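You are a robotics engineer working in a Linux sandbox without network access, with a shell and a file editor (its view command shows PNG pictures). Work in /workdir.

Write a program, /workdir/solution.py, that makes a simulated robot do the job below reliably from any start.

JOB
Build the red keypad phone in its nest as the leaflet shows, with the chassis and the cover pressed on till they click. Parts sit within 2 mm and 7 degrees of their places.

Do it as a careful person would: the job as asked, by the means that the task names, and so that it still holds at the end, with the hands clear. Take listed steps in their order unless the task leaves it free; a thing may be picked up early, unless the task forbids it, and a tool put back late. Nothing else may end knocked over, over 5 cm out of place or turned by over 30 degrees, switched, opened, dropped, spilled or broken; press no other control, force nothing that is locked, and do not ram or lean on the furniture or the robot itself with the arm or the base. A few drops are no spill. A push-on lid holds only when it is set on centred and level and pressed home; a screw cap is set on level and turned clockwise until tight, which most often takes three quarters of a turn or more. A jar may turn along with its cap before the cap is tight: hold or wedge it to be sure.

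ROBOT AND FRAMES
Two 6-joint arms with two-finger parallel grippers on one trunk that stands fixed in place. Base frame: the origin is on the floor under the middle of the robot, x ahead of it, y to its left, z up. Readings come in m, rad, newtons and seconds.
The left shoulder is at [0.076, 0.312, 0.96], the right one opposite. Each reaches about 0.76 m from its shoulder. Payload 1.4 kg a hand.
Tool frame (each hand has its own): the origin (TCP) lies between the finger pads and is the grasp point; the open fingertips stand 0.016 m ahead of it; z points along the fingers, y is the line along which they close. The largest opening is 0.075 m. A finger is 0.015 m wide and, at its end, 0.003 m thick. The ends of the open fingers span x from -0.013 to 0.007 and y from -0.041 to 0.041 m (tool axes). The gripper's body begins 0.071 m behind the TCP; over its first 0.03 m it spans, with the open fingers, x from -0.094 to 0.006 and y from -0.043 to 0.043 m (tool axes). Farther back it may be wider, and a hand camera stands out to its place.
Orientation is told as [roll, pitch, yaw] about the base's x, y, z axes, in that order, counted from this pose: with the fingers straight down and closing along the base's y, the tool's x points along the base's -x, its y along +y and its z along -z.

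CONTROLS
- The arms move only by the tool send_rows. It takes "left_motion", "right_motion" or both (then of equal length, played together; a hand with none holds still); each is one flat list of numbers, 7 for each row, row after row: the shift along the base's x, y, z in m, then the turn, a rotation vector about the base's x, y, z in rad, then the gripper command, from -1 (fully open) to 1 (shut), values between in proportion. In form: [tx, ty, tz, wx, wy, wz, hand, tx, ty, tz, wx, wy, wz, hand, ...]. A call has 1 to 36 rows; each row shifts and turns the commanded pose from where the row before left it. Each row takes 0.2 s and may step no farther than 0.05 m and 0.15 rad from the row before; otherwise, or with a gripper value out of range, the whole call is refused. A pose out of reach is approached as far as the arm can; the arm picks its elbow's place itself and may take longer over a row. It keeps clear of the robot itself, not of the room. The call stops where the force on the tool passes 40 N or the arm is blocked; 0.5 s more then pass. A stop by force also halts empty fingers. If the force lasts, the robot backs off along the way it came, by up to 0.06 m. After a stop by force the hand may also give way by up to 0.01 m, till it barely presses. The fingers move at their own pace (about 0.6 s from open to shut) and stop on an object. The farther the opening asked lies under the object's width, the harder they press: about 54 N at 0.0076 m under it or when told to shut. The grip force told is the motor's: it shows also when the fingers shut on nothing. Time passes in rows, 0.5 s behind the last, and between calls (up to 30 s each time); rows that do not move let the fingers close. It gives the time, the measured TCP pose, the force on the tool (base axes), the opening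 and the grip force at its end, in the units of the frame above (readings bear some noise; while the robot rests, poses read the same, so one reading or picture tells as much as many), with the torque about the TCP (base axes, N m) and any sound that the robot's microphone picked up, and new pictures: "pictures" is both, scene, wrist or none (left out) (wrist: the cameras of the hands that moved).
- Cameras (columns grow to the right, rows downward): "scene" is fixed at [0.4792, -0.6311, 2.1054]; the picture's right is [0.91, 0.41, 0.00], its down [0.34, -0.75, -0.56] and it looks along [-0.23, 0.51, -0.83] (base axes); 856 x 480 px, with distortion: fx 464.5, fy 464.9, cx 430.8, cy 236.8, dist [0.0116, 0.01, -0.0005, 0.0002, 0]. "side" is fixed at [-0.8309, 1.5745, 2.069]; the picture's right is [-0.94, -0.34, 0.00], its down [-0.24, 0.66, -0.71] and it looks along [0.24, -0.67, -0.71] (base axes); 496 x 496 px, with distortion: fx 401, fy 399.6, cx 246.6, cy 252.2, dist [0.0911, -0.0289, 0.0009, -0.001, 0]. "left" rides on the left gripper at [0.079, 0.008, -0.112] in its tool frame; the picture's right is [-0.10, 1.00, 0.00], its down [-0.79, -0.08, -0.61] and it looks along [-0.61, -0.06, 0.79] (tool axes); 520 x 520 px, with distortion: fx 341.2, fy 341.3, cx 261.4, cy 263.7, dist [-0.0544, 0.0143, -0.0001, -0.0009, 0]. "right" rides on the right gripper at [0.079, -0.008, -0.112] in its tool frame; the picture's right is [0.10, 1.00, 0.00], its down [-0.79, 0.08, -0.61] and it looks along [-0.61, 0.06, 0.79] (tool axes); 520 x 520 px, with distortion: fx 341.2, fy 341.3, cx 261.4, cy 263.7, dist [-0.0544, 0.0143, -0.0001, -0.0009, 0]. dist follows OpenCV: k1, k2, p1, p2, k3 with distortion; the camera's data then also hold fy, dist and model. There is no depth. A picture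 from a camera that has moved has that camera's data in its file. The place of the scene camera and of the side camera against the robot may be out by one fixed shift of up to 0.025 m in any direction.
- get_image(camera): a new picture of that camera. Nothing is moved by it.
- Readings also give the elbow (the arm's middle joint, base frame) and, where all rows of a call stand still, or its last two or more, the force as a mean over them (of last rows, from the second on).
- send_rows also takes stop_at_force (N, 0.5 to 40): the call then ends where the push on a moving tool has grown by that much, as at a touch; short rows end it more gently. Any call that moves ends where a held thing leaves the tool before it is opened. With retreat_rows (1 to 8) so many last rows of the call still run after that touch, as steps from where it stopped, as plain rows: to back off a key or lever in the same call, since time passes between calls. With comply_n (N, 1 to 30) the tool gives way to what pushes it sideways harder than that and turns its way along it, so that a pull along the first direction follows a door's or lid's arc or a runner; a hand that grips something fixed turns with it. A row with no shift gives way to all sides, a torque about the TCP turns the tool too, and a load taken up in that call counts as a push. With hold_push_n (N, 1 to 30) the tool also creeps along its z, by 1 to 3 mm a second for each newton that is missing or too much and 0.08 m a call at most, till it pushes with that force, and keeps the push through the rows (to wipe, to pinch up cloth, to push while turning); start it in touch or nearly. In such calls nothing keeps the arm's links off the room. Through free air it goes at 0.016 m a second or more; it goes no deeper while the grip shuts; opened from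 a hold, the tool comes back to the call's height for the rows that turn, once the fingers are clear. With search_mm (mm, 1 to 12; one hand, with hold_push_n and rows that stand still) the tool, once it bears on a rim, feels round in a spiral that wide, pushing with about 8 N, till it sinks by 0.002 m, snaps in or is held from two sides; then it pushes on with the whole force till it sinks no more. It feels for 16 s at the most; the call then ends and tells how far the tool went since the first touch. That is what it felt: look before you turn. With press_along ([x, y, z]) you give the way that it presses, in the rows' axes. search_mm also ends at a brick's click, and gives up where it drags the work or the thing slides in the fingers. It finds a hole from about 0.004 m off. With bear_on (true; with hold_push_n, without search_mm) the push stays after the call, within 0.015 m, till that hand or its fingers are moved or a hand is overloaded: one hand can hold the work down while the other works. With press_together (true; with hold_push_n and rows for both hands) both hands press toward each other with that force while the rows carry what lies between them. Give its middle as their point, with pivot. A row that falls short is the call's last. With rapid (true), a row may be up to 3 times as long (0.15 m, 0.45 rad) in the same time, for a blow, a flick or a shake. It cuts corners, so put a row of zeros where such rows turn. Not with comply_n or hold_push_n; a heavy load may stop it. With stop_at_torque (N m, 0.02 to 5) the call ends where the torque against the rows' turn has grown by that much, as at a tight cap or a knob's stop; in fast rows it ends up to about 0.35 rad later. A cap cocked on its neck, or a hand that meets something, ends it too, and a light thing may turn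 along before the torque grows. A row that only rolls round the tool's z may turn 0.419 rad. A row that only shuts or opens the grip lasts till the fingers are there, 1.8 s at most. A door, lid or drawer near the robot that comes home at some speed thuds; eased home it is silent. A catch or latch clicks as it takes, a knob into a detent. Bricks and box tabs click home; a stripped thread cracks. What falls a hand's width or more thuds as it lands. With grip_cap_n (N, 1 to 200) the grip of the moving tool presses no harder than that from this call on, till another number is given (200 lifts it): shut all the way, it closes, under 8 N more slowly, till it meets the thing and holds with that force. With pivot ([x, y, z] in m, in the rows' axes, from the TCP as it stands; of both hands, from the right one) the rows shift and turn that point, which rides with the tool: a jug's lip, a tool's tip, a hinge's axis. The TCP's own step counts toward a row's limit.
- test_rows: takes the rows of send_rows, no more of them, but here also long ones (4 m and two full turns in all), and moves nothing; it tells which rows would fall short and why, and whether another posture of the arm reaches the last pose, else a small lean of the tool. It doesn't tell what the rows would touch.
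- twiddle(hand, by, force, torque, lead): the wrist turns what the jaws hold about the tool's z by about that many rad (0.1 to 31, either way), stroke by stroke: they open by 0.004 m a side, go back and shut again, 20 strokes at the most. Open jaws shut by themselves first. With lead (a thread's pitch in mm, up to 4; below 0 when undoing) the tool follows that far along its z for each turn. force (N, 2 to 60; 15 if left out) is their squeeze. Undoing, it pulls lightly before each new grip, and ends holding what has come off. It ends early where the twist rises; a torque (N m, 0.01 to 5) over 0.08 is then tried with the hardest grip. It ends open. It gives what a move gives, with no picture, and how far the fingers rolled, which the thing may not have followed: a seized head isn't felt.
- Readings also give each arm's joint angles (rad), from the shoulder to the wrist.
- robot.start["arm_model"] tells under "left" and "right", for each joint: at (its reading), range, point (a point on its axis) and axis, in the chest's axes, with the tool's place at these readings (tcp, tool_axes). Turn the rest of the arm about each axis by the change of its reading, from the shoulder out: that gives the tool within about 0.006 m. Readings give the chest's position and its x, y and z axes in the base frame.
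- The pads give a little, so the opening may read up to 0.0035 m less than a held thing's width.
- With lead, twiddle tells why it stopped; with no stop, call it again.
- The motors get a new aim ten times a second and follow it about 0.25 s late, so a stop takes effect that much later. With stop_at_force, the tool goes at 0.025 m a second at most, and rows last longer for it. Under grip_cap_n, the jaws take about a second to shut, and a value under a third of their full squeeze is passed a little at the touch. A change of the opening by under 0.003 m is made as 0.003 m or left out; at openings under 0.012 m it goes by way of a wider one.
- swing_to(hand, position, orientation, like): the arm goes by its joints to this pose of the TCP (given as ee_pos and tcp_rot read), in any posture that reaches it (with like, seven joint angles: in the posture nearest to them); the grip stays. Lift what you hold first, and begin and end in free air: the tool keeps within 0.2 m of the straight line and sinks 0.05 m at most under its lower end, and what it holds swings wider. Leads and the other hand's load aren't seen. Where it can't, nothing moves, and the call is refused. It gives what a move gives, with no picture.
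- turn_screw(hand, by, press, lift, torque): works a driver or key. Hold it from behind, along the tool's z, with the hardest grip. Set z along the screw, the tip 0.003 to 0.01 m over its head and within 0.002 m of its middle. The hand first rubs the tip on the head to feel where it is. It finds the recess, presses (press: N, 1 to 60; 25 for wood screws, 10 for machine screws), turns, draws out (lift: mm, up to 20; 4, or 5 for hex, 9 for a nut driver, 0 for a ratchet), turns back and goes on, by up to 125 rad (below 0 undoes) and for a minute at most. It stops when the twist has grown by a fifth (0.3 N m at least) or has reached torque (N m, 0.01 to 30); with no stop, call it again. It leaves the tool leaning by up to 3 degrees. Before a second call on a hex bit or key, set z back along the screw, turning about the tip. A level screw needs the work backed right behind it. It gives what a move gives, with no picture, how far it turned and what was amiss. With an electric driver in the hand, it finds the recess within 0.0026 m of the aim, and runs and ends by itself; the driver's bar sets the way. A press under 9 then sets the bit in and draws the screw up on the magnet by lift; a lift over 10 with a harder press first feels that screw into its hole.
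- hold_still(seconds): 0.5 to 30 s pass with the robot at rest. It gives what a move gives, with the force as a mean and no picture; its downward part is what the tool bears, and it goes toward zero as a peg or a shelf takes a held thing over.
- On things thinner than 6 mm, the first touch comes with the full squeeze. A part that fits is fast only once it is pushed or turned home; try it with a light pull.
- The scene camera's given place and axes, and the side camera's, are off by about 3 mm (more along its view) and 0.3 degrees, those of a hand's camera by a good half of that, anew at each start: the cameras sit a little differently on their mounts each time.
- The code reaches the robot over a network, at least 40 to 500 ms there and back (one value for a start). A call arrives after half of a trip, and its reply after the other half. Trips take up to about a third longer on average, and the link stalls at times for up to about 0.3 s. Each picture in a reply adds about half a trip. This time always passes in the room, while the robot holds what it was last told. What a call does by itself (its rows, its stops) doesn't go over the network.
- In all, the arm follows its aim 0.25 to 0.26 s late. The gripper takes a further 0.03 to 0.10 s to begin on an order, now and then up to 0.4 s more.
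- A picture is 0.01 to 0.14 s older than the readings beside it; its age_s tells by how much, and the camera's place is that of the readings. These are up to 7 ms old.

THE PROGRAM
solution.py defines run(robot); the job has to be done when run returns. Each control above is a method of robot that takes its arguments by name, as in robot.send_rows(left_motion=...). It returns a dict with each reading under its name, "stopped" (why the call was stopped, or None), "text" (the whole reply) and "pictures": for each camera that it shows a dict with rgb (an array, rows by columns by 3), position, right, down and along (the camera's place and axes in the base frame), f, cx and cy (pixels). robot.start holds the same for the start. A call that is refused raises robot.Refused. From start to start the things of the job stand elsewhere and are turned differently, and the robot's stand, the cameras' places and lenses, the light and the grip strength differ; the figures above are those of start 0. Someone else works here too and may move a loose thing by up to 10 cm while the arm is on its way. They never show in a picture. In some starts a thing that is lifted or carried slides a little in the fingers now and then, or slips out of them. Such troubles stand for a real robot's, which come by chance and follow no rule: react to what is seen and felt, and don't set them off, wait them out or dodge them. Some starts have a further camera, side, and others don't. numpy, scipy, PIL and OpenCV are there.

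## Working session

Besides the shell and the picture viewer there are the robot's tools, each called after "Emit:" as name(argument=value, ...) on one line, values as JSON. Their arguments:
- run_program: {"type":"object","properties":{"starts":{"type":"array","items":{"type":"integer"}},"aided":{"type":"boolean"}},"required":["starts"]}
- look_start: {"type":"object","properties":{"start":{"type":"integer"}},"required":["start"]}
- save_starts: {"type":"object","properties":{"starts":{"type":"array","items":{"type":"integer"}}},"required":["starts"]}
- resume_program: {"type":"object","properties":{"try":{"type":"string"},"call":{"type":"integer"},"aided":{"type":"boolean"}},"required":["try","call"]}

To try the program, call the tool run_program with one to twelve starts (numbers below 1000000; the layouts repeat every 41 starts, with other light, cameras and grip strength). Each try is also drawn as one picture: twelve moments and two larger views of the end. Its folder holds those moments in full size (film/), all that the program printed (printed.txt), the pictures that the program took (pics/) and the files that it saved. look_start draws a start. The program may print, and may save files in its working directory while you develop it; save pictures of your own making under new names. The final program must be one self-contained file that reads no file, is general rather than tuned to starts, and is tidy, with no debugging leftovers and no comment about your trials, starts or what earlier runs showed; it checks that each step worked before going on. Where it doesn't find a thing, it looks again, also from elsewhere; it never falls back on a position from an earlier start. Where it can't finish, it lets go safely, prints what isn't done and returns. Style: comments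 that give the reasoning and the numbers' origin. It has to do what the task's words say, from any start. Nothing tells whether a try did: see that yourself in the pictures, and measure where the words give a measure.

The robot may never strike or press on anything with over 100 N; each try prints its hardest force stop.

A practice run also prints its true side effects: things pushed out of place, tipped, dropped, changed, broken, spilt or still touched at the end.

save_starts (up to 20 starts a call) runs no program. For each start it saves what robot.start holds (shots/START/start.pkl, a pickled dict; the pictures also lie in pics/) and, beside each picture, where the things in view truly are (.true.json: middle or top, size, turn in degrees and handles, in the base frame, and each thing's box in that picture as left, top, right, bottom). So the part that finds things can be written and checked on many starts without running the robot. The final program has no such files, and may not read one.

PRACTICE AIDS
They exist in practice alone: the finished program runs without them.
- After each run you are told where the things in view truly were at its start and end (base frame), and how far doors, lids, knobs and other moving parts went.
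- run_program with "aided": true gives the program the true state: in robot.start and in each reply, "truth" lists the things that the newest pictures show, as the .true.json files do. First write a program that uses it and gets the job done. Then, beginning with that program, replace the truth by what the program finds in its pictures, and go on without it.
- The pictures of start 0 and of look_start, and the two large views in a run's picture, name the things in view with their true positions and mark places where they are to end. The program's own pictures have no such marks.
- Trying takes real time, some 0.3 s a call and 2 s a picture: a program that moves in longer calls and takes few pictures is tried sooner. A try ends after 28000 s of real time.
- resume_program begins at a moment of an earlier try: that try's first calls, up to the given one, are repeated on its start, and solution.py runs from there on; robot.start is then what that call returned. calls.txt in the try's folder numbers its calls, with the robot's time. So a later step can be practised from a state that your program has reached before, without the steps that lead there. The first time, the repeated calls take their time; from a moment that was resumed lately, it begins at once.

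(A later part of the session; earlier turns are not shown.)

```bash
cd /workdir && cat src/35_find.py src/40_arm.py
```

```text
# ----------------------------------------------------------------- finding

def tints(rgb):
    """Colours as log ratios of red and blue to green, which shade leaves alone, and log brightness."""
    logs = np.log(np.asarray(rgb, np.float32) + 12)
    return np.stack([logs[..., 0] - logs[..., 1], logs[..., 2] - logs[..., 1], logs.mean(-1)], -1)


def colour_cast(views):
    """What a camera adds to the tints, judged by the bench, which fills most of a view from above."""
    seen = np.concatenate([tints(view.smooth[view.free][::7]) for view in views]) - tints(BENCH)
    cast_now = np.zeros(3)
    for width in (0.25, 0.15, 0.08):
        cast_now = np.median(seen[np.abs(seen - cast_now)[:, :2].max(1) < width], 0)
    return cast_now


def unlikeness(seen, colour):
    """0 for the same colour, 1 for another one. Glare pales strong colours, shadows darken all."""
    wanted = tints(colour)
    off = seen - wanted
    spread = 0.09 + 0.3 * np.hypot(wanted[..., 0], wanted[..., 1])
    return 1 - np.exp(-0.5 * ((off[..., :2] ** 2).sum(-1) / spread ** 2 + (off[..., 2] / 0.55) ** 2))


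def sightings(view, group, others, area, cell, count=3):
    """Likely places (score, frame) of group[0], with what it carries, in the area (x0, x1, y0, y1).

    The picture is laid flat on the level of the thing's top, and the thing's colours as seen
    from above are slid over it at every turn. A cell counts as far as it looks more like the
    thing than like the grounds; a band round the thing counts against it if it looks alike too.
    """
    thing = group[0]
    frame, size = thing.frame, thing.shape.size
    radius = np.hypot(*size[:2]) / 2 + 3 * cell
    half = int(radius / cell)
    xs, ys = (np.arange(low - half * cell, high + half * cell, cell) for low, high in (area[:2], area[2:]))
    level = frame[2, 3] + thing.shape.high[0, 2]
    grid = np.stack(np.broadcast_arrays(xs[:, None], ys, level), -1)
    pixels, eye = view.project(grid), view.camera.frame[:3, 3]
    seen, shown = tints(view.colours(pixels)) - view.cast, view.shows(pixels)
    behind = cast(others, eye, (grid - eye).reshape(-1, 3))[1].reshape(grid.shape)
    grounds = [behind, BENCH] + [BLUE] * bool(others and thing.name not in KITS)
    ground = np.min([unlikeness(seen, colour) for colour in grounds], 0)

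    steps = np.arange(-2 * half, 2 * half + 1) * cell / 2
    spots = apply(frame, np.stack(np.broadcast_arrays(steps[:, None], steps, size[2]), -1).reshape(-1, 3))
    above = frame[:3, 3] + [0, 0, 50]
    _, colours, owner = cast(group, above, spots - above)
    covered = (owner >= 0).reshape(len(steps), -1).astype(np.float32)
    palette, which, amount = np.unique(colours[owner >= 0], axis=0, return_inverse=True, return_counts=True)
    layers = []
    for number, colour in enumerate(palette):
        gain = (ground - unlikeness(seen, colour)) * shown
        if amount[number] >= 8:
            stencil = np.zeros(len(owner), np.float32)
            stencil[np.nonzero(owner >= 0)[0][which.ravel() == number]] = 1
            # The small marks tell which way round the thing lies, so they count the more.
            layers.append((gain, stencil.reshape(covered.shape) * min(3, float(amount.max() / amount[number]) ** 0.5)))
        if number == amount.argmax():
            layers.append((-np.maximum(gain, 0), cv2.dilate(covered, np.ones((9, 9))) - covered))

    turn_step = min(15 * DEG, 1.5 * cell / radius)
    yaws = np.linspace(-np.pi, np.pi, 2 * int(np.pi / turn_step), endpoint=False)
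    best, best_yaw = -np.inf, 0
    for yaw in yaws:
        warp = cv2.getRotationMatrix2D((2 * half, 2 * half), yaw / DEG, 1)
        score = sum(cv2.matchTemplate(gain.astype(np.float32), cv2.blur(cv2.warpAffine(stencil, warp, covered.shape),
                                                                        (3, 3))[::2, ::2], cv2.TM_CCORR)
                    for gain, stencil in layers) / covered.sum() * 4
        best, best_yaw = np.maximum(best, score), np.where(score > best, yaw, best_yaw)
    found = []
    rows, columns = np.indices(best.shape)
    while len(found) < count and best.max() > 0.1:
        row, column = np.unravel_index(best.argmax(), best.shape)
        found.append((best.max(), flat_pose(xs[row + half], ys[column + half], frame[2, 3], best_yaw[row, column])))
        best[np.hypot(rows - row, columns - column) * cell < size[:2].min() / 2 + cell] = 0
    return found


def settle_camera(views):
    """Correct the camera's place on the hand by the outline of the open fingers in these views."""
    view, camera = views[0], views[0].camera
    # The dark fingers stay put while the ground changes, so the brightest picture shows them clean.
    bright = np.max([other.smooth.max(2) for other in views], 0)
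    corners = np.array([finger_points(FINGER_OUTLINE, side, view.opening) for side in (-1, 1)])
    spots = [(a, b, share) for a, b, count in ((0, 1, 5), (1, 2, 25), (3, 4, 20), (4, 5, 15), (0, 3, 2))
             for share in np.linspace(0.15, 0.8, count)]
    points = np.concatenate([[side[a] + (side[b] - side[a]) * share for a, b, share in spots] for side in corners])
    ahead = points + 1e-3 * np.concatenate([[side[b] - side[a] for a, b, _ in spots] for side in corners])
    inner = np.repeat([finger_points([(0, 2, -10)], side, view.opening)[0] for side in (-1, 1)], len(spots), 0)
    given, step = camera.place, np.zeros(6)
    firmness = np.repeat([1 / (1.5 * MM) ** 2, 1 / (0.17 * DEG) ** 2], 3)

    def shown(where, step):
        return view.pixels(apply(inverse(nudged(given, step)), where))

    for reach in (14, 10, 8, 6, 4, 3, 2, 2):
        pixels = shown(points, step)
        normal = (shown(ahead, step) - pixels)[:, ::-1] * [-1, 1]
        normal *= np.sign(((pixels - shown(inner, step)) * normal).sum(1, keepdims=True))
        normal /= np.linalg.norm(normal, axis=1, keepdims=True)
        across = np.arange(-reach, reach + 0.01, 0.25)
        grid = (pixels[:, None] + normal[:, None] * across[:, None]).astype(np.float32)
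        profile = cv2.remap(bright, grid[..., 0], grid[..., 1], cv2.INTER_CUBIC)
        rise = np.gradient(profile, axis=1) * (profile < 170)
        peak = np.maximum(rise - 0.7 * rise.max(1, keepdims=True), 0) + 1e-9
        peak *= np.abs(across - across[rise.argmax(1), None]) < 1.5
        misses = -(peak * across).sum(1) / peak.sum(1)
        weight = 4 * (rise.max(1) > 4) / (1 + (misses / (reach / 8 + 0.1)) ** 2)
        slopes = np.stack([((shown(points, step + 1e-5 * unit) - pixels) * normal).sum(1) / 1e-5 for unit in np.eye(6)], 1)
        step -= np.linalg.solve(slopes.T @ (slopes * weight[:, None]) + np.diag(firmness),
                                slopes.T @ (weight * misses) + firmness * step)
    camera.put(nudged(given, step), SURE, camera.host)
    for other in views:
        other.free = other.free_of_hand()


# -------------------------------------------------------------------- arms

DOWN = np.diag([-1.0, 1.0, -1.0])       # the tool's axes at roll = pitch = yaw = 0
JOINTS = [0, 1, 3, 4, 5, 6]             # the third of the seven readings is no joint
FULL_OPENING = 0.075
TRAVEL_Z = BENCH_Z + 0.075              # the TCP's height between places: the tips pass 30 mm over the phone
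# How far a joint's command runs ahead before the joint follows (friction, and play in the base joint).
SLACK = np.array([6.0, 9.0, 5.5, 5.0, 4.5, 4.0]) * 1e-3


class Trouble(Exception):
    """A step didn't work."""


def tool_axes(yaw, lean=0.0):
    """Fingers down, closing along y at yaw 0, and leaning away from the camera about the closing axis."""
    return turn([0, 0, yaw]) @ turn([0, -lean, 0]) @ DOWN


def raised(frame, height):
    return flat_pose(0, 0, height) @ frame


def line(start, end, pace, least=1):
    """Frames from start (left out) to end, at most pace metres and 0.12 rad apart."""
    shift, swing = end[:3, 3] - start[:3, 3], turn_of(end[:3, :3] @ start[:3, :3].T)
    count = max(least, int(np.ceil(max(np.linalg.norm(shift) / pace, np.linalg.norm(swing) / 0.12))))
    return [pose(turn(swing * share) @ start[:3, :3], start[:3, 3] + shift * share)
            for share in np.arange(1, count + 1) / count]


class Arm:
    """One arm: its kinematics, its readings, and where its hand truly is."""

    def __init__(self, robot, side):
        self.robot, self.side = robot, side
        start, model = robot.start, robot.start['arm_model'][side]
        chest = pose(np.array(start['chest axes']).T, start['chest position'])
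        self.zero, self.limits = np.array(model['at'])[JOINTS], np.array(model['range'])[JOINTS]
        self.pivots = apply(chest, np.array(model['point'])[JOINTS])
        axes = np.array(model['axis'])[JOINTS] @ chest[:3, :3].T
        self.axes = axes / np.linalg.norm(axes, axis=1, keepdims=True)
        self.tool = chest @ pose(nearest_turn(np.array(model['tool_axes']).T), model['tcp'])
        self.hand = Thing(side + ' hand', None, np.eye(4))
        self.error = np.zeros(6)
        self.note(start)
        picture = start['pictures'][side]
        lens = pose(nearest_turn(np.c_[picture['right'], picture['down'], picture['along']]), picture['position'])
        self.camera = Thing(side + ' camera', None, inverse(self.read) @ lens, SURE, self.hand)
        self.cast = np.zeros(3)
        self.aim, self.grip, self.strain = self.read, -1.0, np.zeros(6)

    def forward(self, joints):
        """The tool's frame at these joint angles, and its motion per joint (shift over turn)."""
        frame, axes, pivots = np.eye(4), [], []
        for axis, pivot, rotation in zip(self.axes, self.pivots, turn(self.axes * (joints - self.zero)[:, None])):
            axes.append(frame[:3, :3] @ axis)
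            pivots.append(apply(frame, pivot))
            frame = frame @ pose(rotation, pivot - rotation @ pivot)
        frame = frame @ self.tool
        return frame, np.c_[np.cross(axes, frame[:3, 3] - pivots), axes].T

    def solve(self, frame):
        """The joint angles for a tool frame, elbow up, or None if it is out of reach."""
        joints = np.array([0, 0.7, 1.4, 0.8, np.pi / 2, 0])
        heading = np.arctan2(*(frame[:2, 3] - self.pivots[0, :2])[::-1])
        joints[0] = heading * self.axes[0, 2]
        rest = self.forward(joints)
        joints[5] = wrapped(yaw_of(frame) - yaw_of(rest[0])) * np.sign(rest[1][5, 5])
        for _ in range(25):
            now, motion = self.forward(joints)
            miss = np.r_[frame[:3, 3] - now[:3, 3], turn_of(frame[:3, :3] @ now[:3, :3].T)]
            if np.abs(miss).max() < 1e-5:
                return joints
            step = motion.T @ np.linalg.solve(motion @ motion.T + 1e-6 * np.eye(6), miss)
            joints = np.clip(joints + step * min(1, 0.5 / np.abs(step).max()), *self.limits.T)
        return None

    def room(self, frame):
        """How far (rad) the joints stay from their limits and the elbow from straight, at a true pose."""
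        joints = self.solve(self.read_of(frame))
        if joints is None:
            return -1.0
        return min((joints - self.limits[:, 0]).min(), (self.limits[:, 1] - joints).min(), (joints[2] - 0.4) / 2)

    # The hand's error against its reading is nearly constant in the upright plane of the arm.

    def plane(self, frame):
        return turn([0, 0, np.arctan2(*(frame[:2, 3] - self.pivots[0, :2])[::-1])])

    def true_of(self, read, sign=1):
        plane, error = self.plane(read), sign * self.error
        return pose(turn(plane @ error[3:]) @ read[:3, :3], read[:3, 3] + plane @ error[:3])

    def read_of(self, true):
        return self.true_of(true, -1)

    def learn_error(self, read):
        plane, true = self.plane(read), self.hand.place
        self.error = np.r_[(true[:3, 3] - read[:3, 3]) @ plane, turn_of(true[:3, :3] @ read[:3, :3].T) @ plane]

    def note(self, reply):
        self.reply, self.opening = reply, reply[self.side + '_opening']
        self.read = pose(Rotation.from_euler('xyz', reply[self.side + '_tcp_rot']).as_matrix() @ DOWN,
                         reply[self.side + '_ee_pos'])
        self.hand.place = self.true_of(self.read)

    def send(self, aims, opening=None, **options):
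        """Command these frames, one a row, and return the view at the end."""
        if opening is not None:
            self.grip = float(np.clip(1 - 2 * opening / FULL_OPENING, -1, 1))
        for first in range(0, len(aims), 36):
            rows = []
            for aim in aims[first:first + 36]:
                # The robot takes rows to 0.1 mm, so the running sum is kept of the rounded ones.
                row = np.round(np.r_[aim[:3, 3] - self.aim[:3, 3], turn_of(aim[:3, :3] @ self.aim[:3, :3].T)], 4)
                self.aim = pose(turn(row[3:]) @ self.aim[:3, :3], self.aim[:3, 3] + row[:3])
                rows += row.tolist() + [self.grip]
            last = first + 36 >= len(aims)
            reply = self.robot.send_rows(**{self.side + '_motion': rows, 'pictures': 'wrist' if last else 'none', **options})
            self.note(reply)
            if reply['stopped'] or 'out of reach' in reply['text']:
                self.aim = self.read
                break
        return reply

    def view(self):
        picture = self.reply['pictures'].get(self.side) or self.robot.get_image(camera=self.side)['pictures'][self.side]
        view = View(picture, self.camera, self.opening)
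        view.cast, view.read = self.cast, self.read
        return view

    def route(self, target):
        """Frames up to the travel height, across by the joints, and down to the true pose target."""
        end = self.read_of(target)
        if np.linalg.norm(step_between(self.aim, end) * [1, 1, 0, 0.03, 0.03, 0.03]) < 0.02:
            return line(self.aim, end, 0.02)
        up, over = (raised(frame, max(0, TRAVEL_Z - frame[2, 3])) for frame in (self.aim, end))
        first, last = self.solve(up), self.solve(over)
        if first is None or last is None:
            raise Trouble('out of reach')
        count = int(max(np.linalg.norm(over[:3, 3] - up[:3, 3]) / 0.036,
                        (np.abs(last - first) @ [1, 0, 0.3, 0.5, 0.5, 1]) / 0.125)) + 2
        frames = line(self.aim, up, 0.015) if up[2, 3] > self.aim[2, 3] else []
        for share in np.arange(1, count + 1) / count:
            frame = self.forward(first + (last - first) * share)[0]
            frame = raised(frame, max(0, TRAVEL_Z - frame[2, 3]))
            frames += line(frames[-1] if frames else self.aim, frame, 0.045)
        return frames + (line(over, end, 0.015, 2) if over[2, 3] > end[2, 3] else [])

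    def travel(self, target, opening=None, **options):
        aims = self.route(target)
        ways = np.diff([self.solve(frame) for frame in ([self.aim] + aims)[-2:]], axis=0)[0]
        self.strain = np.clip(ways / SLACK / 2, -1, 1)
        return self.send(aims + aims[-1:], opening, **options)

    def adjust(self, target, opening=None, **options):
        """A small move of the hand to the true pose target.

        A joint that is to move against the way it is strained gets its slack added, so that
        all joints set off together and the hand goes straight.
        """
        true, commanded = self.hand.place, self.solve(self.aim)
        if commanded is None:
            raise Trouble('out of reach')
        wanted, now = self.solve(self.read_of(target)), self.solve(self.read)
        if wanted is None or now is None:
            raise Trouble('out of reach')
        way = wanted - now
        want = np.tanh(way / 0.002)
        taken_up = 0.7 * (want - self.strain) * np.abs(want)
        self.strain = self.strain + taken_up / 0.7
        start = commanded + taken_up * SLACK
        count = 2 + int(np.linalg.norm(target[:3, 3] - true[:3, 3]) / 0.005 + np.abs(way).max() / 0.08)
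        aims = [self.forward(start + way * share)[0] for share in np.arange(1, count + 1) / count]
        return self.send(aims + aims[-1:], opening, **options)
```

```bash
cd /workdir && cat src/50_world.py src/60_plan.py tools/lib.py
```

```text
# --------------------------------------------------------------- the bench

BENCH_AREA = (0.14, 0.76, -0.52, 0.52)
# Where a hand's camera looks from when it searches: x, y (for the left hand), z and lean.
LOOKOUTS = [(0.24, 0.22, 1.0, -5), (0.36, 0.2, 1.0, 0), (0.46, 0.24, 0.92, 0), (0.53, 0.33, 0.92, 12), (0.5, 0.12, 0.93, 10),
            (0.24, 0.05, 0.97, -5), (0.26, 0.38, 0.97, -5), (0.38, 0.02, 0.95, 0)]
PARKED = (0.27, 0.4, 0.95)
ON_RISER = (0.4, 0.4, 0.05, 0.1, 0.1, 0.7)
LYING = (0, 0, 1.5, 2, 2, 0)            # on the bench, on a mat, or aslant on its edge


class World:
    """What is known of the things on the bench, and the looking that keeps it true."""

    def __init__(self, robot):
        self.arms = {side: Arm(robot, side) for side in ('left', 'right')}
        self.things = {name: Thing(name, shape, flat_pose(0, 0, BENCH_Z)) for name, shape in SHAPES.items()}
        for mat, kit in KITS.items():
            for name, spot in kit.items():
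                self[name].put(flat_pose(*np.array([*spot, RISER_TOP]) * MM), ON_RISER, self[mat])
        self.known, self.fixes = [], {}

    def __getitem__(self, name):
        return self.things[name]

    def group(self, host):
        """The host and all that it carries."""
        return sorted((thing for thing in self.things.values() if host in thing.chain()), key=lambda thing: thing is not host)

    def park(self, arm):
        x, y, z = PARKED
        arm.travel(pose(tool_axes(0), [x, y * np.sign(arm.pivots[0, 1]), z]), pictures='none')

    def lookout(self, arm, number):
        x, y, z, lean = LOOKOUTS[number]
        arm.travel(pose(tool_axes(0, lean * DEG), [x, y * np.sign(arm.pivots[0, 1]), z]), FULL_OPENING)
        return arm.view()

    def survey(self):
        """Find the mats, the nest, the chassis and the cover."""
        views = []
        for side, arm in self.arms.items():
            self.make_way(arm)
            mine = [self.lookout(arm, number) for number in range(3)]
            settle_camera(mine)
            arm.cast = colour_cast(mine)
            for view in mine:
                view.cast = arm.cast
            self.find(self[side + ' mat'], [(arm, view) for view in mine[:2]], [arm], first=True)
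            self.square_up(arm, self[side + ' mat'], mine)
            views += [(arm, view) for view in mine]
        for name in ('nest', 'chassis', 'battery cover'):
            self.find(self[name], views, list(self.arms.values())[::-1])

    def square_up(self, arm, mat, views):
        """One picture can't tell a turned mat from a turned hand; the hand's way over the mat can."""
        seen = []
        for view in views:
            if self.fix(arm, mat, view, 0.7):
                seen.append((arm.hand.place, view.read))
        if len(seen) > 1:
            true, read = (np.array([complex(*frame[:2, 3]) for frame in frames]) for frames in zip(*seen))
            angle = np.angle(np.vdot(true - true.mean(), read - read.mean()))
            shift = read.mean() - true.mean() * np.exp(1j * angle)
            change = flat_pose(shift.real, shift.imag, 0, angle)
            mat.put(change @ mat.place, SURE)
            arm.hand.place = change @ seen[-1][0]
            arm.learn_error(seen[-1][1])
        arm.note(arm.reply)

    def make_way(self, arm):
        """Park the other arm if it is on this side of its shoulder."""
        for other in self.arms.values():
            if other is not arm and (other.read[1, 3] * np.sign(other.pivots[0, 1]) < 0.33 or other.read[2, 3] < 0.9):
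                self.park(other)

    def find(self, thing, views, arms, first=False):
        """Search the views for the thing, and then new ones from the other lookouts."""
        if self.spot(thing, views, BENCH_AREA, first):
            return
        for number in list(range(3, len(LOOKOUTS))) + [2, 1, 0]:
            for arm in arms:
                self.make_way(arm)
                if self.spot(thing, [(arm, self.lookout(arm, number))], BENCH_AREA, first):
                    return
        raise Trouble(f'the {thing.name} is not to be seen')

    def spot(self, thing, views, area, first=False):
        """Put a loose thing where the views show it best; False if none shows it well."""
        group = self.group(thing)
        others = [other for other in self.known if other not in group]
        cell = np.clip(np.hypot(*thing.shape.size[:2]) / 45, 1 * MM, 5 * MM)
        trials = []
        for arm, view in views:
            arm.hand.put(arm.true_of(view.read), SURE)
            thing.put(flat_pose(0, 0, BENCH_Z), SURE)
            found = sightings(view, group, others, area, cell)
            trials += [(score, place, arm, view) for score, place in found]
        best = None
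        for _, place, arm, view in sorted(trials, key=lambda trial: -trial[0])[:2 if first else 6]:
            for half_turn in (0,) if first else (0, np.pi):
                # Before its first fix a hand's tilt is some degrees out; only then is it fitted too.
                arm.hand.put(arm.true_of(view.read), (5, 5, 5, 4, 4, 2) if first else (0, 0, 2, 0.3, 0.3, 0))
                lying = (1.5, 1.5, 1.5) if thing.name not in (*KITS, 'nest') else (0, 0, 0)
                thing.put(place @ flat_pose(0, 0, lying[0] * MM, half_turn), (40, 40, *lying, 15))
                edges = fit(view, group + others, [arm.hand, thing], (12, 9, 6, 4, 3, 2), group)
                share, count = edges.agreement() if edges else (0, 0)
                merit = share ** 2 * np.sqrt(count)
                note('spot', thing.name, arm.side, thing.place[:3, 3], yaw_of(thing.place) / DEG, share, count)
                if share > 0.6 and count > 30 and (best is None or merit > best[0]):
                    best = merit, thing.place, arm, view, arm.hand.place
        if best is not None:
            _, place, arm, view, arm.hand.place = best
            thing.put(place, SURE if thing.name in (*KITS, 'nest') else LYING)
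            self.known = others + group
            if first:
                arm.learn_error(view.read)
        for arm, _ in views:
            arm.note(arm.reply)
        return best is not None

    def attend(self, arm, root):
        """Take up the hand's error as it was last seen at this root."""
        if (arm.side, root.name) in self.fixes:
            arm.error = self.fixes[arm.side, root.name][1]
            arm.note(arm.reply)

    def look(self, arm, root):
        """Fix the hand, what it holds and what the root carries by the newest picture; None if it can't."""
        last = self.fixes.get((arm.side, root.name))
        moved = step_between(last[0], arm.read) if last else np.ones(6)
        edges = self.fix(arm, root, arm.view(), min(1, np.linalg.norm(moved[:3]) / 0.4 + np.linalg.norm(moved[3:]) / 6))
        if edges:
            arm.learn_error(arm.read)
            self.fixes[arm.side, root.name] = arm.read, arm.error
        return edges

    def fix(self, arm, root, view, far):
        """Fit a view; far (0 to 1) tells how far the hand has come since its error was last seen."""
        hand, lens = arm.hand, arm.camera.place
        ground = [thing for thing in self.known if root in thing.chain()]
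        tracked = ground + [thing for thing in self.known if hand in thing.chain()]
        free = [hand] + [thing for thing in tracked if thing.doubt.any()]
        hand.put(arm.true_of(view.read), np.repeat([1.5 + 9 * far, 0.25 + far], 3))
        before = [thing.place for thing in free]

        def restore(places):
            for thing, place in zip(free, places):
                thing.place = place

        def swings():
            yield np.zeros(3)
            if best is None or best[0][1] < (0.6 if far < 0.1 else 0.8):
                restore(before)
                yield from camera_turns(view, self.known, (4 + 4 * far) * DEG, ground, 2)

        best = None
        for swing in swings():
            restore(before)
            hand.place = hand.place @ lens @ pose(turn(swing), np.zeros(3)) @ inverse(lens)
            edges = fit(view, self.known, [hand], (9, 6, 4), ground) and fit(view, self.known, free, (3, 2.5, 2), tracked)
            if edges and (best is None or edges.agreement()[::-1] > best[0]):
                best = edges.agreement()[::-1], edges, [thing.place for thing in free]
        restore(best[2] if best else before)
        record(self, arm, root, view, best and best[1])
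        if best is None or best[0][0] < 30 or best[0][1] < 0.4:
            restore(before)
            return None
        return best[1]


# ---------------------------------------------------------------- the job

Step = namedtuple('Step', 'part host seat guide tip across squeeze')
# The leaflet's steps in order. seat: the part's place in its host (mm). guide: how far over the seat
# walls or pins begin to guide it. tip: the fingertips' height over its underside, chosen to clear
# the pocket's wall. across: the axes along which the fingers have room beside it. squeeze: in N.
STEPS = [
    Step('face shell', 'nest', (0, 0, 8.1), 3.3, 1.0, 'y', 20),
    Step('microphone', 'face shell', (53.9, 0, 1.9), 2, 2.2, 'xy', 15),
    Step('earpiece', 'face shell', (-52.4, 0, 1.9), 2, 2.2, 'xy', 15),
    Step('keypad', 'face shell', (24.3, 0, 1.9), 2, 2.2, 'y', 15),
    Step('display', 'face shell', (-23.1, 0, 1.9), 2, 2.2, 'y', 15),
    Step('main board', 'face shell', (0, 0, 7.5), 2.5, -1.5, 'y', 15),
    Step('chassis', 'face shell', (0, 0, 4.5), 4, 2.5, 'y', 25),
    Step('vibration motor', 'chassis', (-17.7, 0, 7.1), 2, 2.0, 'y', 15),
    Step('torch lamp', 'chassis', (-50.4, 15.6, 7.1), 2, 2.4, 'xy', 15),
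    Step('camera', 'chassis', (-50.4, -8.0, 7.1), 2, 2.2, 'x', 15),
    Step('aerial', 'chassis', (53.5, 0, 7.1), 2, 2.4, 'xy', 15),
    Step('loudspeaker', 'chassis', (-32.8, 0, 7.1), 2, 2.4, 'y', 15),
    Step('test card', 'chassis', (-2.8, 0, 11), 1, -0.8, 'xy', 5),
    Step('small battery', 'chassis', (27.7, 0, 7.1), 2, 2.6, 'y', 20),
    Step('battery cover', 'chassis', (0, 0, 7.1), 3, 2.5, 'y', 25),
]
Grip = namedtuple('Grip', 'arm hold width cost')


def hold_on(shape, yaw, lean, tip):
    """The hand's frame in a part's frame, with the fingers' patch of contact at the part's middle."""
    x, z = (values.ravel() for values in np.meshgrid(np.arange(-20, 5.5, 0.2), np.arange(15.1, 0, -0.2)))
    # The inner face of a finger: a straight front edge, a flat end and a slanting back edge.
    face = np.c_[x, 0 * x, z][x > -6.3 - 0.73 * (15.1 - z)] * MM
    axes = tool_axes(yaw, lean)
    face = face @ axes.T
    lift = tip - face[:, 2].min()
    touching = (face[:, 2] + lift >= 0) & (face[:, 2] + lift <= shape.high[0, 2])
    return pose(axes, [*-face[touching, :2].mean(0), lift])


def grips(arms, shape, start, goal, across, tip):
    """The grips, best first, with which a hand reaches a part both at the start and at the goal."""
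    found = []
    for arm in arms:
        for quarter in range(4):
            # At yaw 0 the fingers close along the part's y.
            if 'yx'[quarter % 2] not in across:
                continue
            for lean in (0, 5, -5, 10, -10, 15, 20, -20, 25, 30, 35, 40):
                hold = hold_on(shape, quarter * np.pi / 2, lean * DEG, tip)
                ends = [frame @ hold for frame in (start, goal)]
                room = 1
                for end in ends + [raised(end, TRAVEL_Z + 0.005 - end[2, 3]) for end in ends]:
                    room = min(room, arm.room(end)) if room > 0.07 else room
                if room > 0.07:
                    cost = (lean / 15) ** 2 + 0.1 / room
                    found.append(Grip(arm, hold, shape.size[1 - quarter % 2], cost))
    return sorted(found, key=lambda grip: grip.cost)
import pickle,sys,glob,json,time; sys.path.insert(0,'/workdir/tools')
for f in sorted(glob.glob('/workdir/src/[1-8]*.py')): exec(compile(open(f).read(),f,'exec'))
np.set_printoptions(precision=2,suppress=True,linewidth=200)
def note(*a): pass
def record(*a): pass
def truths(s):
    T={}
    for f in glob.glob(f'/workdir/shots/{s%41}/pics/*.true.json'):
        for t in json.load(open(f))['things']: T[t['name']]=t
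    return T
def draw(v,e,sc=2,crop=None):
    im=cv2.resize(v.rgb[...,::-1],None,fx=sc,fy=sc,interpolation=cv2.INTER_CUBIC)
    if e is not None:
        u=v.pixels(e.in_camera()); r=e.misses()
        for a,b,w,t in zip(u,r,e.weight,e.trust):
            c=(0,255,0) if abs(b)<1 and w>.25*t else ((255,0,255) if w>.25*t else (255,255,0))
            cv2.circle(im,tuple((((a+.5)*sc-.5)*8).astype(int)),4+sc*2,c,-1,cv2.LINE_AA,3)
    if crop: im=im[crop[1]*sc:crop[3]*sc,crop[0]*sc:crop[2]*sc]
    return np.ascontiguousarray(im[::-1,::-1])
def sheet(name,ims,n):
    ims=list(ims)
    while len(ims)%n: ims.append(ims[0]*0)
    cv2.imwrite('/workdir/view/'+name,np.vstack([np.hstack(ims[i:i+n]) for i in range(0,len(ims),n)]))
```

```bash
cd /workdir && ls runs view | head -80; cat solution.py; cat tools/d2.py tools/d3.py; ls start0/pics; cat shots/4/pics/*scene*.true.json | head -c 2500
```

```text
runs:
004_start0
005_start0
006_start4
007_start11
008_start4
009_start0
009_start1
009_start10
009_start12
009_start2
009_start3
009_start33
009_start5
009_start6
009_start7
009_start8
009_start9
010_start7

view:
leaf.png
ortho0.png
ortho18.png
ortho27.png
ortho36.png
ortho9.png
p.png
parts.png
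q.png
import numpy as np, pickle, os
from scipy.spatial.transform import Rotation as Rot
R0=np.diag([-1.,1,-1])
def rpy(r,p,y): return Rot.from_euler('xyz',[r,p,y]).as_matrix()@R0
def rv(w): return Rot.from_rotvec(w).as_matrix()
def ori(yaw,lean): return rpy(0,-np.radians(lean),np.radians(yaw))
class Kin:
    def __init__(s,start,side):
        m=start['arm_model'][side]; idx=[0,1,3,4,5,6]; s.idx=idx
        s.at=np.array(m['at'])[idx]; s.rng=np.array(m['range'])[idx]
        c=np.array(start['chest position'])
        s.pt=np.array(m['point'])[idx]+c; s.ax=np.array(m['axis'])[idx]; s.ax/=np.linalg.norm(s.ax,axis=1)[:,None]
        s.tcp=np.array(m['tcp'])+c; U,_,V=np.linalg.svd(np.array(m['tool_axes']).T); s.R=U@V
    def fk(s,q,jac=False):
        R=np.eye(3); t=np.zeros(3); A=[];P=[]
        for i in range(6):
            A.append(R@s.ax[i]); P.append(R@s.pt[i]+t)
            Ri=rv(s.ax[i]*(q[i]-s.at[i])); t=R@(s.pt[i]-Ri@s.pt[i])+t; R=R@Ri
        p=R@s.tcp+t
        if not jac: return p,R@s.R
        J=np.array([np.r_[np.cross(a,p-o),a] for a,o in zip(A,P)]).T
        return p,R@s.R,J,np.array(P)
    def ik(s,p,R,q=None):
        q=s.at.copy() if q is None else np.array(q,float)
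        for i in range(60):
            pp,RR,J,_=s.fk(q,True)
            e=np.r_[p-pp,Rot.from_matrix(R@RR.T).as_rotvec()]
            if np.abs(e).max()<1e-5: break
            dq=J.T@np.linalg.solve(J@J.T+1e-5*np.eye(6),e)
            q=np.clip(q+dq*min(1,0.4/np.abs(dq).max()),s.rng[:,0],s.rng[:,1])
        return q,np.abs(e).max()<1e-3
LOG=[]
class Arm:
    def __init__(s,robot,side):
        s.r=robot; s.side=side; s.last=robot.start; s.K=Kin(robot.start,side)
        s.p=np.array(robot.start[side+'_ee_pos']); s.R=rpy(*robot.start[side+'_tcp_rot']); s.g=-1
    def q(s): return np.array(s.last[s.side+'_joint angles'])[s.K.idx]
    def ok(s,p,R):
        q,ok=s.K.ik(np.array(p),R,[0,0.7,1.2,0.8,1.57,0]); return ok and q[2]>0.4
    def go(s,p,R,g=None,pics=None,step=0.03,tag='',rest=1,**kw):
        p=np.array(p,float)
        if not s.ok(p,R): print('skip',tag); return None
        if g is not None: s.g=g
        w=Rot.from_matrix(R@s.R.T).as_rotvec(); d=p-s.p
        n=int(max(1,np.ceil(np.linalg.norm(d)/step),np.ceil(np.linalg.norm(w)/0.12)))
        rows=(list(d/n)+list(w/n)+[s.g])*n+([0]*6+[s.g])*rest
        if pics: kw['pictures']=pics
        o=s.r.send_rows(**{s.side+'_motion':[float(x) for x in rows]},**kw)
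        s.p=p; s.R=R; s.last=o
        if 'out of reach' in o['text'] or o['stopped']:
            print('REACH/STOP',tag,o['stopped']); s.p=np.array(o[s.side+'_ee_pos']); s.R=rpy(*o[s.side+'_tcp_rot'])
        o['tag']=tag; o['side']=s.side; o['cmd']=(p,R); o['g']=s.g; LOG.append(o)
        return o
def truth(o,name): return [t for t in o['truth'] if t['name']==name][0]
def both(robot,arms,paths,tag,pics=None,**kw):
    for A,path in zip(arms,paths):
        rows=[]
        for q in path:
            p,R=A.K.fk(q); rows+=list(p-A.p)+list(Rot.from_matrix(R@A.R.T).as_rotvec())+[A.g]; A.p,A.R=p,R
        kw[A.side+'_motion']=[float(x) for x in rows]
    if pics: kw['pictures']=pics
    o=robot.send_rows(**kw); o['tag']=tag; o['qc']=[p[-1].copy() for p in paths]
    o['qr']=[A.K.ik(np.array(o[A.side+'_ee_pos']),rpy(*o[A.side+'_tcp_rot']),q)[0] for A,q in zip(arms,o['qc'])]
    LOG.append(o); return o
def run(robot):
    st=robot.start
    L=Arm(robot,'left'); R=Arm(robot,'right'); rng=np.random.default_rng(1)
    L.go([0.45,0.2,0.82],ori(-90,0)); R.go([0.5,-0.3,0.82],ori(0,20))
    arms=[L,R]; q0=[A.K.ik(A.p,A.R,A.q())[0] for A in arms]
    LOG.clear(); qs=[q.copy() for q in q0]
    def shifted(qs,d): return [A.K.ik(A.K.fk(q)[0]+d,A.K.fk(q)[1],q)[0] for A,q in zip(arms,qs)]
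    for name,d,n in (('tiny+',[3e-5,0,0],1),('tiny-',[-3e-5,0,0],1),('y+',[0,2e-4,0],1),('y-',[0,-2e-4,0],1),('long',[0,3e-5,0],10)):
        for k in range(15):
            paths=[[],[]]
            for i in range(n):
                qs=shifted(qs,np.array(d)); paths[0].append(qs[0]); paths[1].append(qs[1])
            both(robot,arms,paths,name)
    band=np.array([3.5,9,5,4.5,4.5,4])*1e-3
    for mode in ('int','kick','kick3'):
        for trial in range(8):
            goal=shifted(q0,rng.normal(size=3)*0.004)
            qs=shifted(goal,np.array([0,0,0.012])); o=both(robot,arms,[[q]*2 for q in qs],'away')
            last=[np.zeros(6),np.zeros(6)]
            for it in range(10):
                new=[]
                for a in range(2):
                    e=goal[a]-o['qr'][a]
                    if mode=='int': new.append(qs[a]+e*0.9)
                    else:
                        want=np.tanh(e/0.002); 
                        if it==0: last[a]=-want*0
                        new.append(qs[a]+e*0.8+0.6*band*(want-last[a])*np.abs(want)); last[a]=last[a]+(want-last[a])*np.abs(want)
                n=3 if mode=='kick3' else 1
                o=both(robot,arms,[[q+(w-q)*(i+1)/n for i in range(n)]+[w]*(n>1) for q,w in zip(qs,new)],mode); o['goal']=goal; o['it']=it; qs=new
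    pickle.dump(LOG,open('log.pkl','wb'))
import lib; from lib import *
class Fake:
    def __init__(s,st): s.start=st
for r in sorted(glob.glob('runs/009*')):
    s=int(r.split('start')[1])
    if len(sys.argv)>1 and str(s) not in sys.argv[1:]: continue
    l=pickle.load(open(r+'/log.pkl','rb')); T=truths(s)
    W=World(Fake(pickle.load(open(f'shots/{s}/start.pkl','rb'))))
    def lookout(arm,n):
        if n>2: raise Trouble('no more')
        arm.note(l[n]); v=arm.view(); v.read=arm.read; return v
    W.lookout=lookout; W.make_way=lambda a:0
    if len(sys.argv)>1: lib.note=lambda *a:print('   ',*[np.round(x,3) if not isinstance(x,str) else x for x in a])
    t0=time.time()
    try: W.survey()
    except Trouble as e: print('TROUBLE',e)
    print(s,f'{time.time()-t0:.1f}s',W['nest'].frame[:2,3]*1000,round(yaw_of(W['nest'].frame)/DEG,1),*[f"| {n[:7]} {(W[n].frame[:2,3]-T[n]['centre'][:2])*1000} {wrapped(yaw_of(W[n].frame)-T[n]['yaw']*DEG)/DEG:.0f}" for n in('main board','small battery','chassis','battery cover')])
import lib; from lib import *
class Fake:
    def __init__(s,st): s.start=st
NEST={0:(480,59),1:(432,108),10:(492,55),12:(391,-41),2:(385,8),3:(384,61),33:(492,8),5:(390,12),6:(392,-90),7:(438,11),8:(390,-88),9:(450,-35),4:(384,10)}
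for s,(nx,ny) in NEST.items():
    T=truths(s); W=World(Fake(pickle.load(open(f'shots/{s}/start.pkl','rb'))))
    for m,ref in(('left mat','main board'),('right mat','small battery')):
        W[m].place=flat_pose(*T[ref]['centre'][:2],BENCH_Z,T[ref]['yaw']*DEG)@flat_pose(*(-np.array(KITS[m][ref])*MM),0)
    for n in('chassis','battery cover'): W[n].place=flat_pose(*T[n]['centre'][:2],BENCH_Z,T[n]['yaw']*DEG)
    W['nest'].place=flat_pose(nx*MM,ny*MM,BENCH_Z,-np.pi/2); out=[]; t0=time.time()
    for st in STEPS:
        p=W[st.part]; goal=W[st.host].frame@flat_pose(*np.array(st.seat)*MM)
        g=grips(W.arms.values(),p.shape,p.frame,goal,st.across,st.tip*MM)
        if g: h=g[0].hold; out.append(f"{st.part.split()[-1][:4]}:{g[0].arm.side[0]}{'x' if abs(h[0,1])>.5 else 'y'}{np.arcsin(h[2,0])/DEG*-1:.0f}")
        else: out.append(f"{st.part.split()[-1][:4]}:NONE")
        p.put(flat_pose(*np.array(st.seat)*MM),SURE,W[st.host])
    print(f'{s:2d} {time.time()-t0:.0f}s',' '.join(out))
000_left.json
000_left.png
000_right.json
000_right.png
000_scene.json
000_scene.png
000_side.json
000_side.png
{"time_s": 0.0, "things": [{"name": "face shell", "centre": [0.263, 0.246, 0.755], "size": [0.124, 0.054, 0.01], "yaw": -92.0, "tilt": 0, "foot_top_z": [0.75, 0.76], "box": [237, 287, 258, 315]}, {"name": "earpiece", "centre": [0.494, 0.28, 0.752], "size": [0.01, 0.018, 0.005], "yaw": -92.0, "tilt": 0, "foot_top_z": [0.75, 0.755], "box": [160, 321, 168, 325]}, {"name": "display", "centre": [0.428, 0.283, 0.752], "size": [0.042, 0.04, 0.005], "yaw": -92.0, "tilt": 0, "foot_top_z": [0.75, 0.755], "box": [180, 313, 197, 326]}, {"name": "keypad", "centre": [0.425, 0.199, 0.752], "size": [0.044, 0.042, 0.005], "yaw": -92.0, "tilt": 0, "foot_top_z": [0.75, 0.755], "box": [185, 296, 202,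 307]}, {"name": "microphone", "centre": [0.491, 0.196, 0.752], "size": [0.009, 0.013, 0.005], "yaw": -92.0, "tilt": 0, "foot_top_z": [0.75, 0.755]}, {"name": "main board", "centre": [0.349, 0.243, 0.751], "size": [0.116, 0.047, 0.003], "yaw": -92.0, "tilt": 0, "foot_top_z": [0.75, 0.753], "box": [208, 293, 229, 320]}, {"name": "camera", "centre": [0.441, -0.149, 0.753], "size": [0.013, 0.013, 0.006], "yaw": -88.0, "tilt": 0, "foot_top_z": [0.75, 0.756]}, {"name": "torch lamp", "centre": [0.443, -0.193, 0.753], "size": [0.011, 0.009, 0.006], "yaw": -88.0, "tilt": 0, "foot_top_z": [0.75, 0.756]}, {"name": "loudspeaker", "centre": [0.378, -0.276, 0.753], "size": [0.015, 0.024, 0.006], "yaw": -88.0, "tilt": 0, "foot_top_z": [0.75, 0.756], "box": [219, 224, 226, 228]}, {"name": "vibration motor", "centre": [0.445, -0.237, 0.753], "size": [0.009, 0.016, 0.006], "yaw": -88.0, "tilt": 0, "foot_top_z": [0.75, 0.756]}, {"name": "small battery", "centre": [0.373, -0.162, 0.753], "size": [0.038, 0.044, 0.006], "yaw": -88.0, "tilt": 0, "foot_top_z": [0.75, 0.756], "box": [215, 236, 228, 244]}, {"name": "aerial", "centre": [0.376, -0.224, 0.753], "size": [0.007, 0.03, 0.006], "yaw": -88.0, "tilt": 0, "foot_top_z": [0.75, 0.756]}, {"name": "test card", "centre": [0.446, -0.281, 0.75], "size": [0.015, 0.025, 0.001], "yaw": -88.0, "tilt": 0, "foot_top_z": [0.75, 0.751]}, {"name": "chassis", "centre": [0.239, 0.016, 0.746], "size": [0.124, 0.054, 0.012], "yaw": 28.0, "tilt": 0, "foot_top_z": [0.74, 0.751], "box": [239, 251, 275, 273]}, {"name": "battery cover", "centre": [0.516, 0.047, 0.744], "size": [0.124, 0.054, 0.009], "yaw": -91.0, "tilt": 0, "foot_top_z": [0.74, 0.749], "box": [158, 269, 183, 294]}, {"name": "blue parts mat", "centre": [0.324, -0.22, 0.745], "size": [0.19, 0.3, 0.01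], "yaw"
```

Emit:
look_start(start=4)

```text
clock: 0.0
left_ee_pos: [0.2513, 0.1037, 1.0132]
left_tcp_rot: [-0.002, 0.007, -0.004]
left_force: [0.6, -0.2, -0.1]
left_torque: [0.01, -0.01, 0.01]
left_opening: 0.075
left_grip_force: 0.1
left_joint angles: [0.693, 0.141, 0.0, 1.543, 1.461, 1.564, 0.689]
left_elbow: [0.1037, 0.2629, 1.2209]
right_ee_pos: [0.2975, -0.1523, 0.9901]
right_tcp_rot: [0.007, 0.002, -0.002]
right_force: [-0.3, 0.3, 0.0]
right_torque: [-0.02, 0.02, -0.03]
right_opening: 0.075
right_grip_force: 0.2
right_joint angles: [0.48, 0.173, 0.0, 1.597, 1.37, 1.566, 0.482]
right_elbow: [0.118, -0.27, 1.2199]
chest position: [0.0, 0.0001, 0.9601]
chest axes: [[1.0, 0.0, 0.0], [0.0, 1.0, 0.0], [0.0, 0.0, 1.0]]
pictures: runs/011_start4/pics/000_scene.png, runs/011_start4/pics/000_right.png, runs/011_start4/pics/000_left.png, runs/011_start4/pics/000_side.png
```

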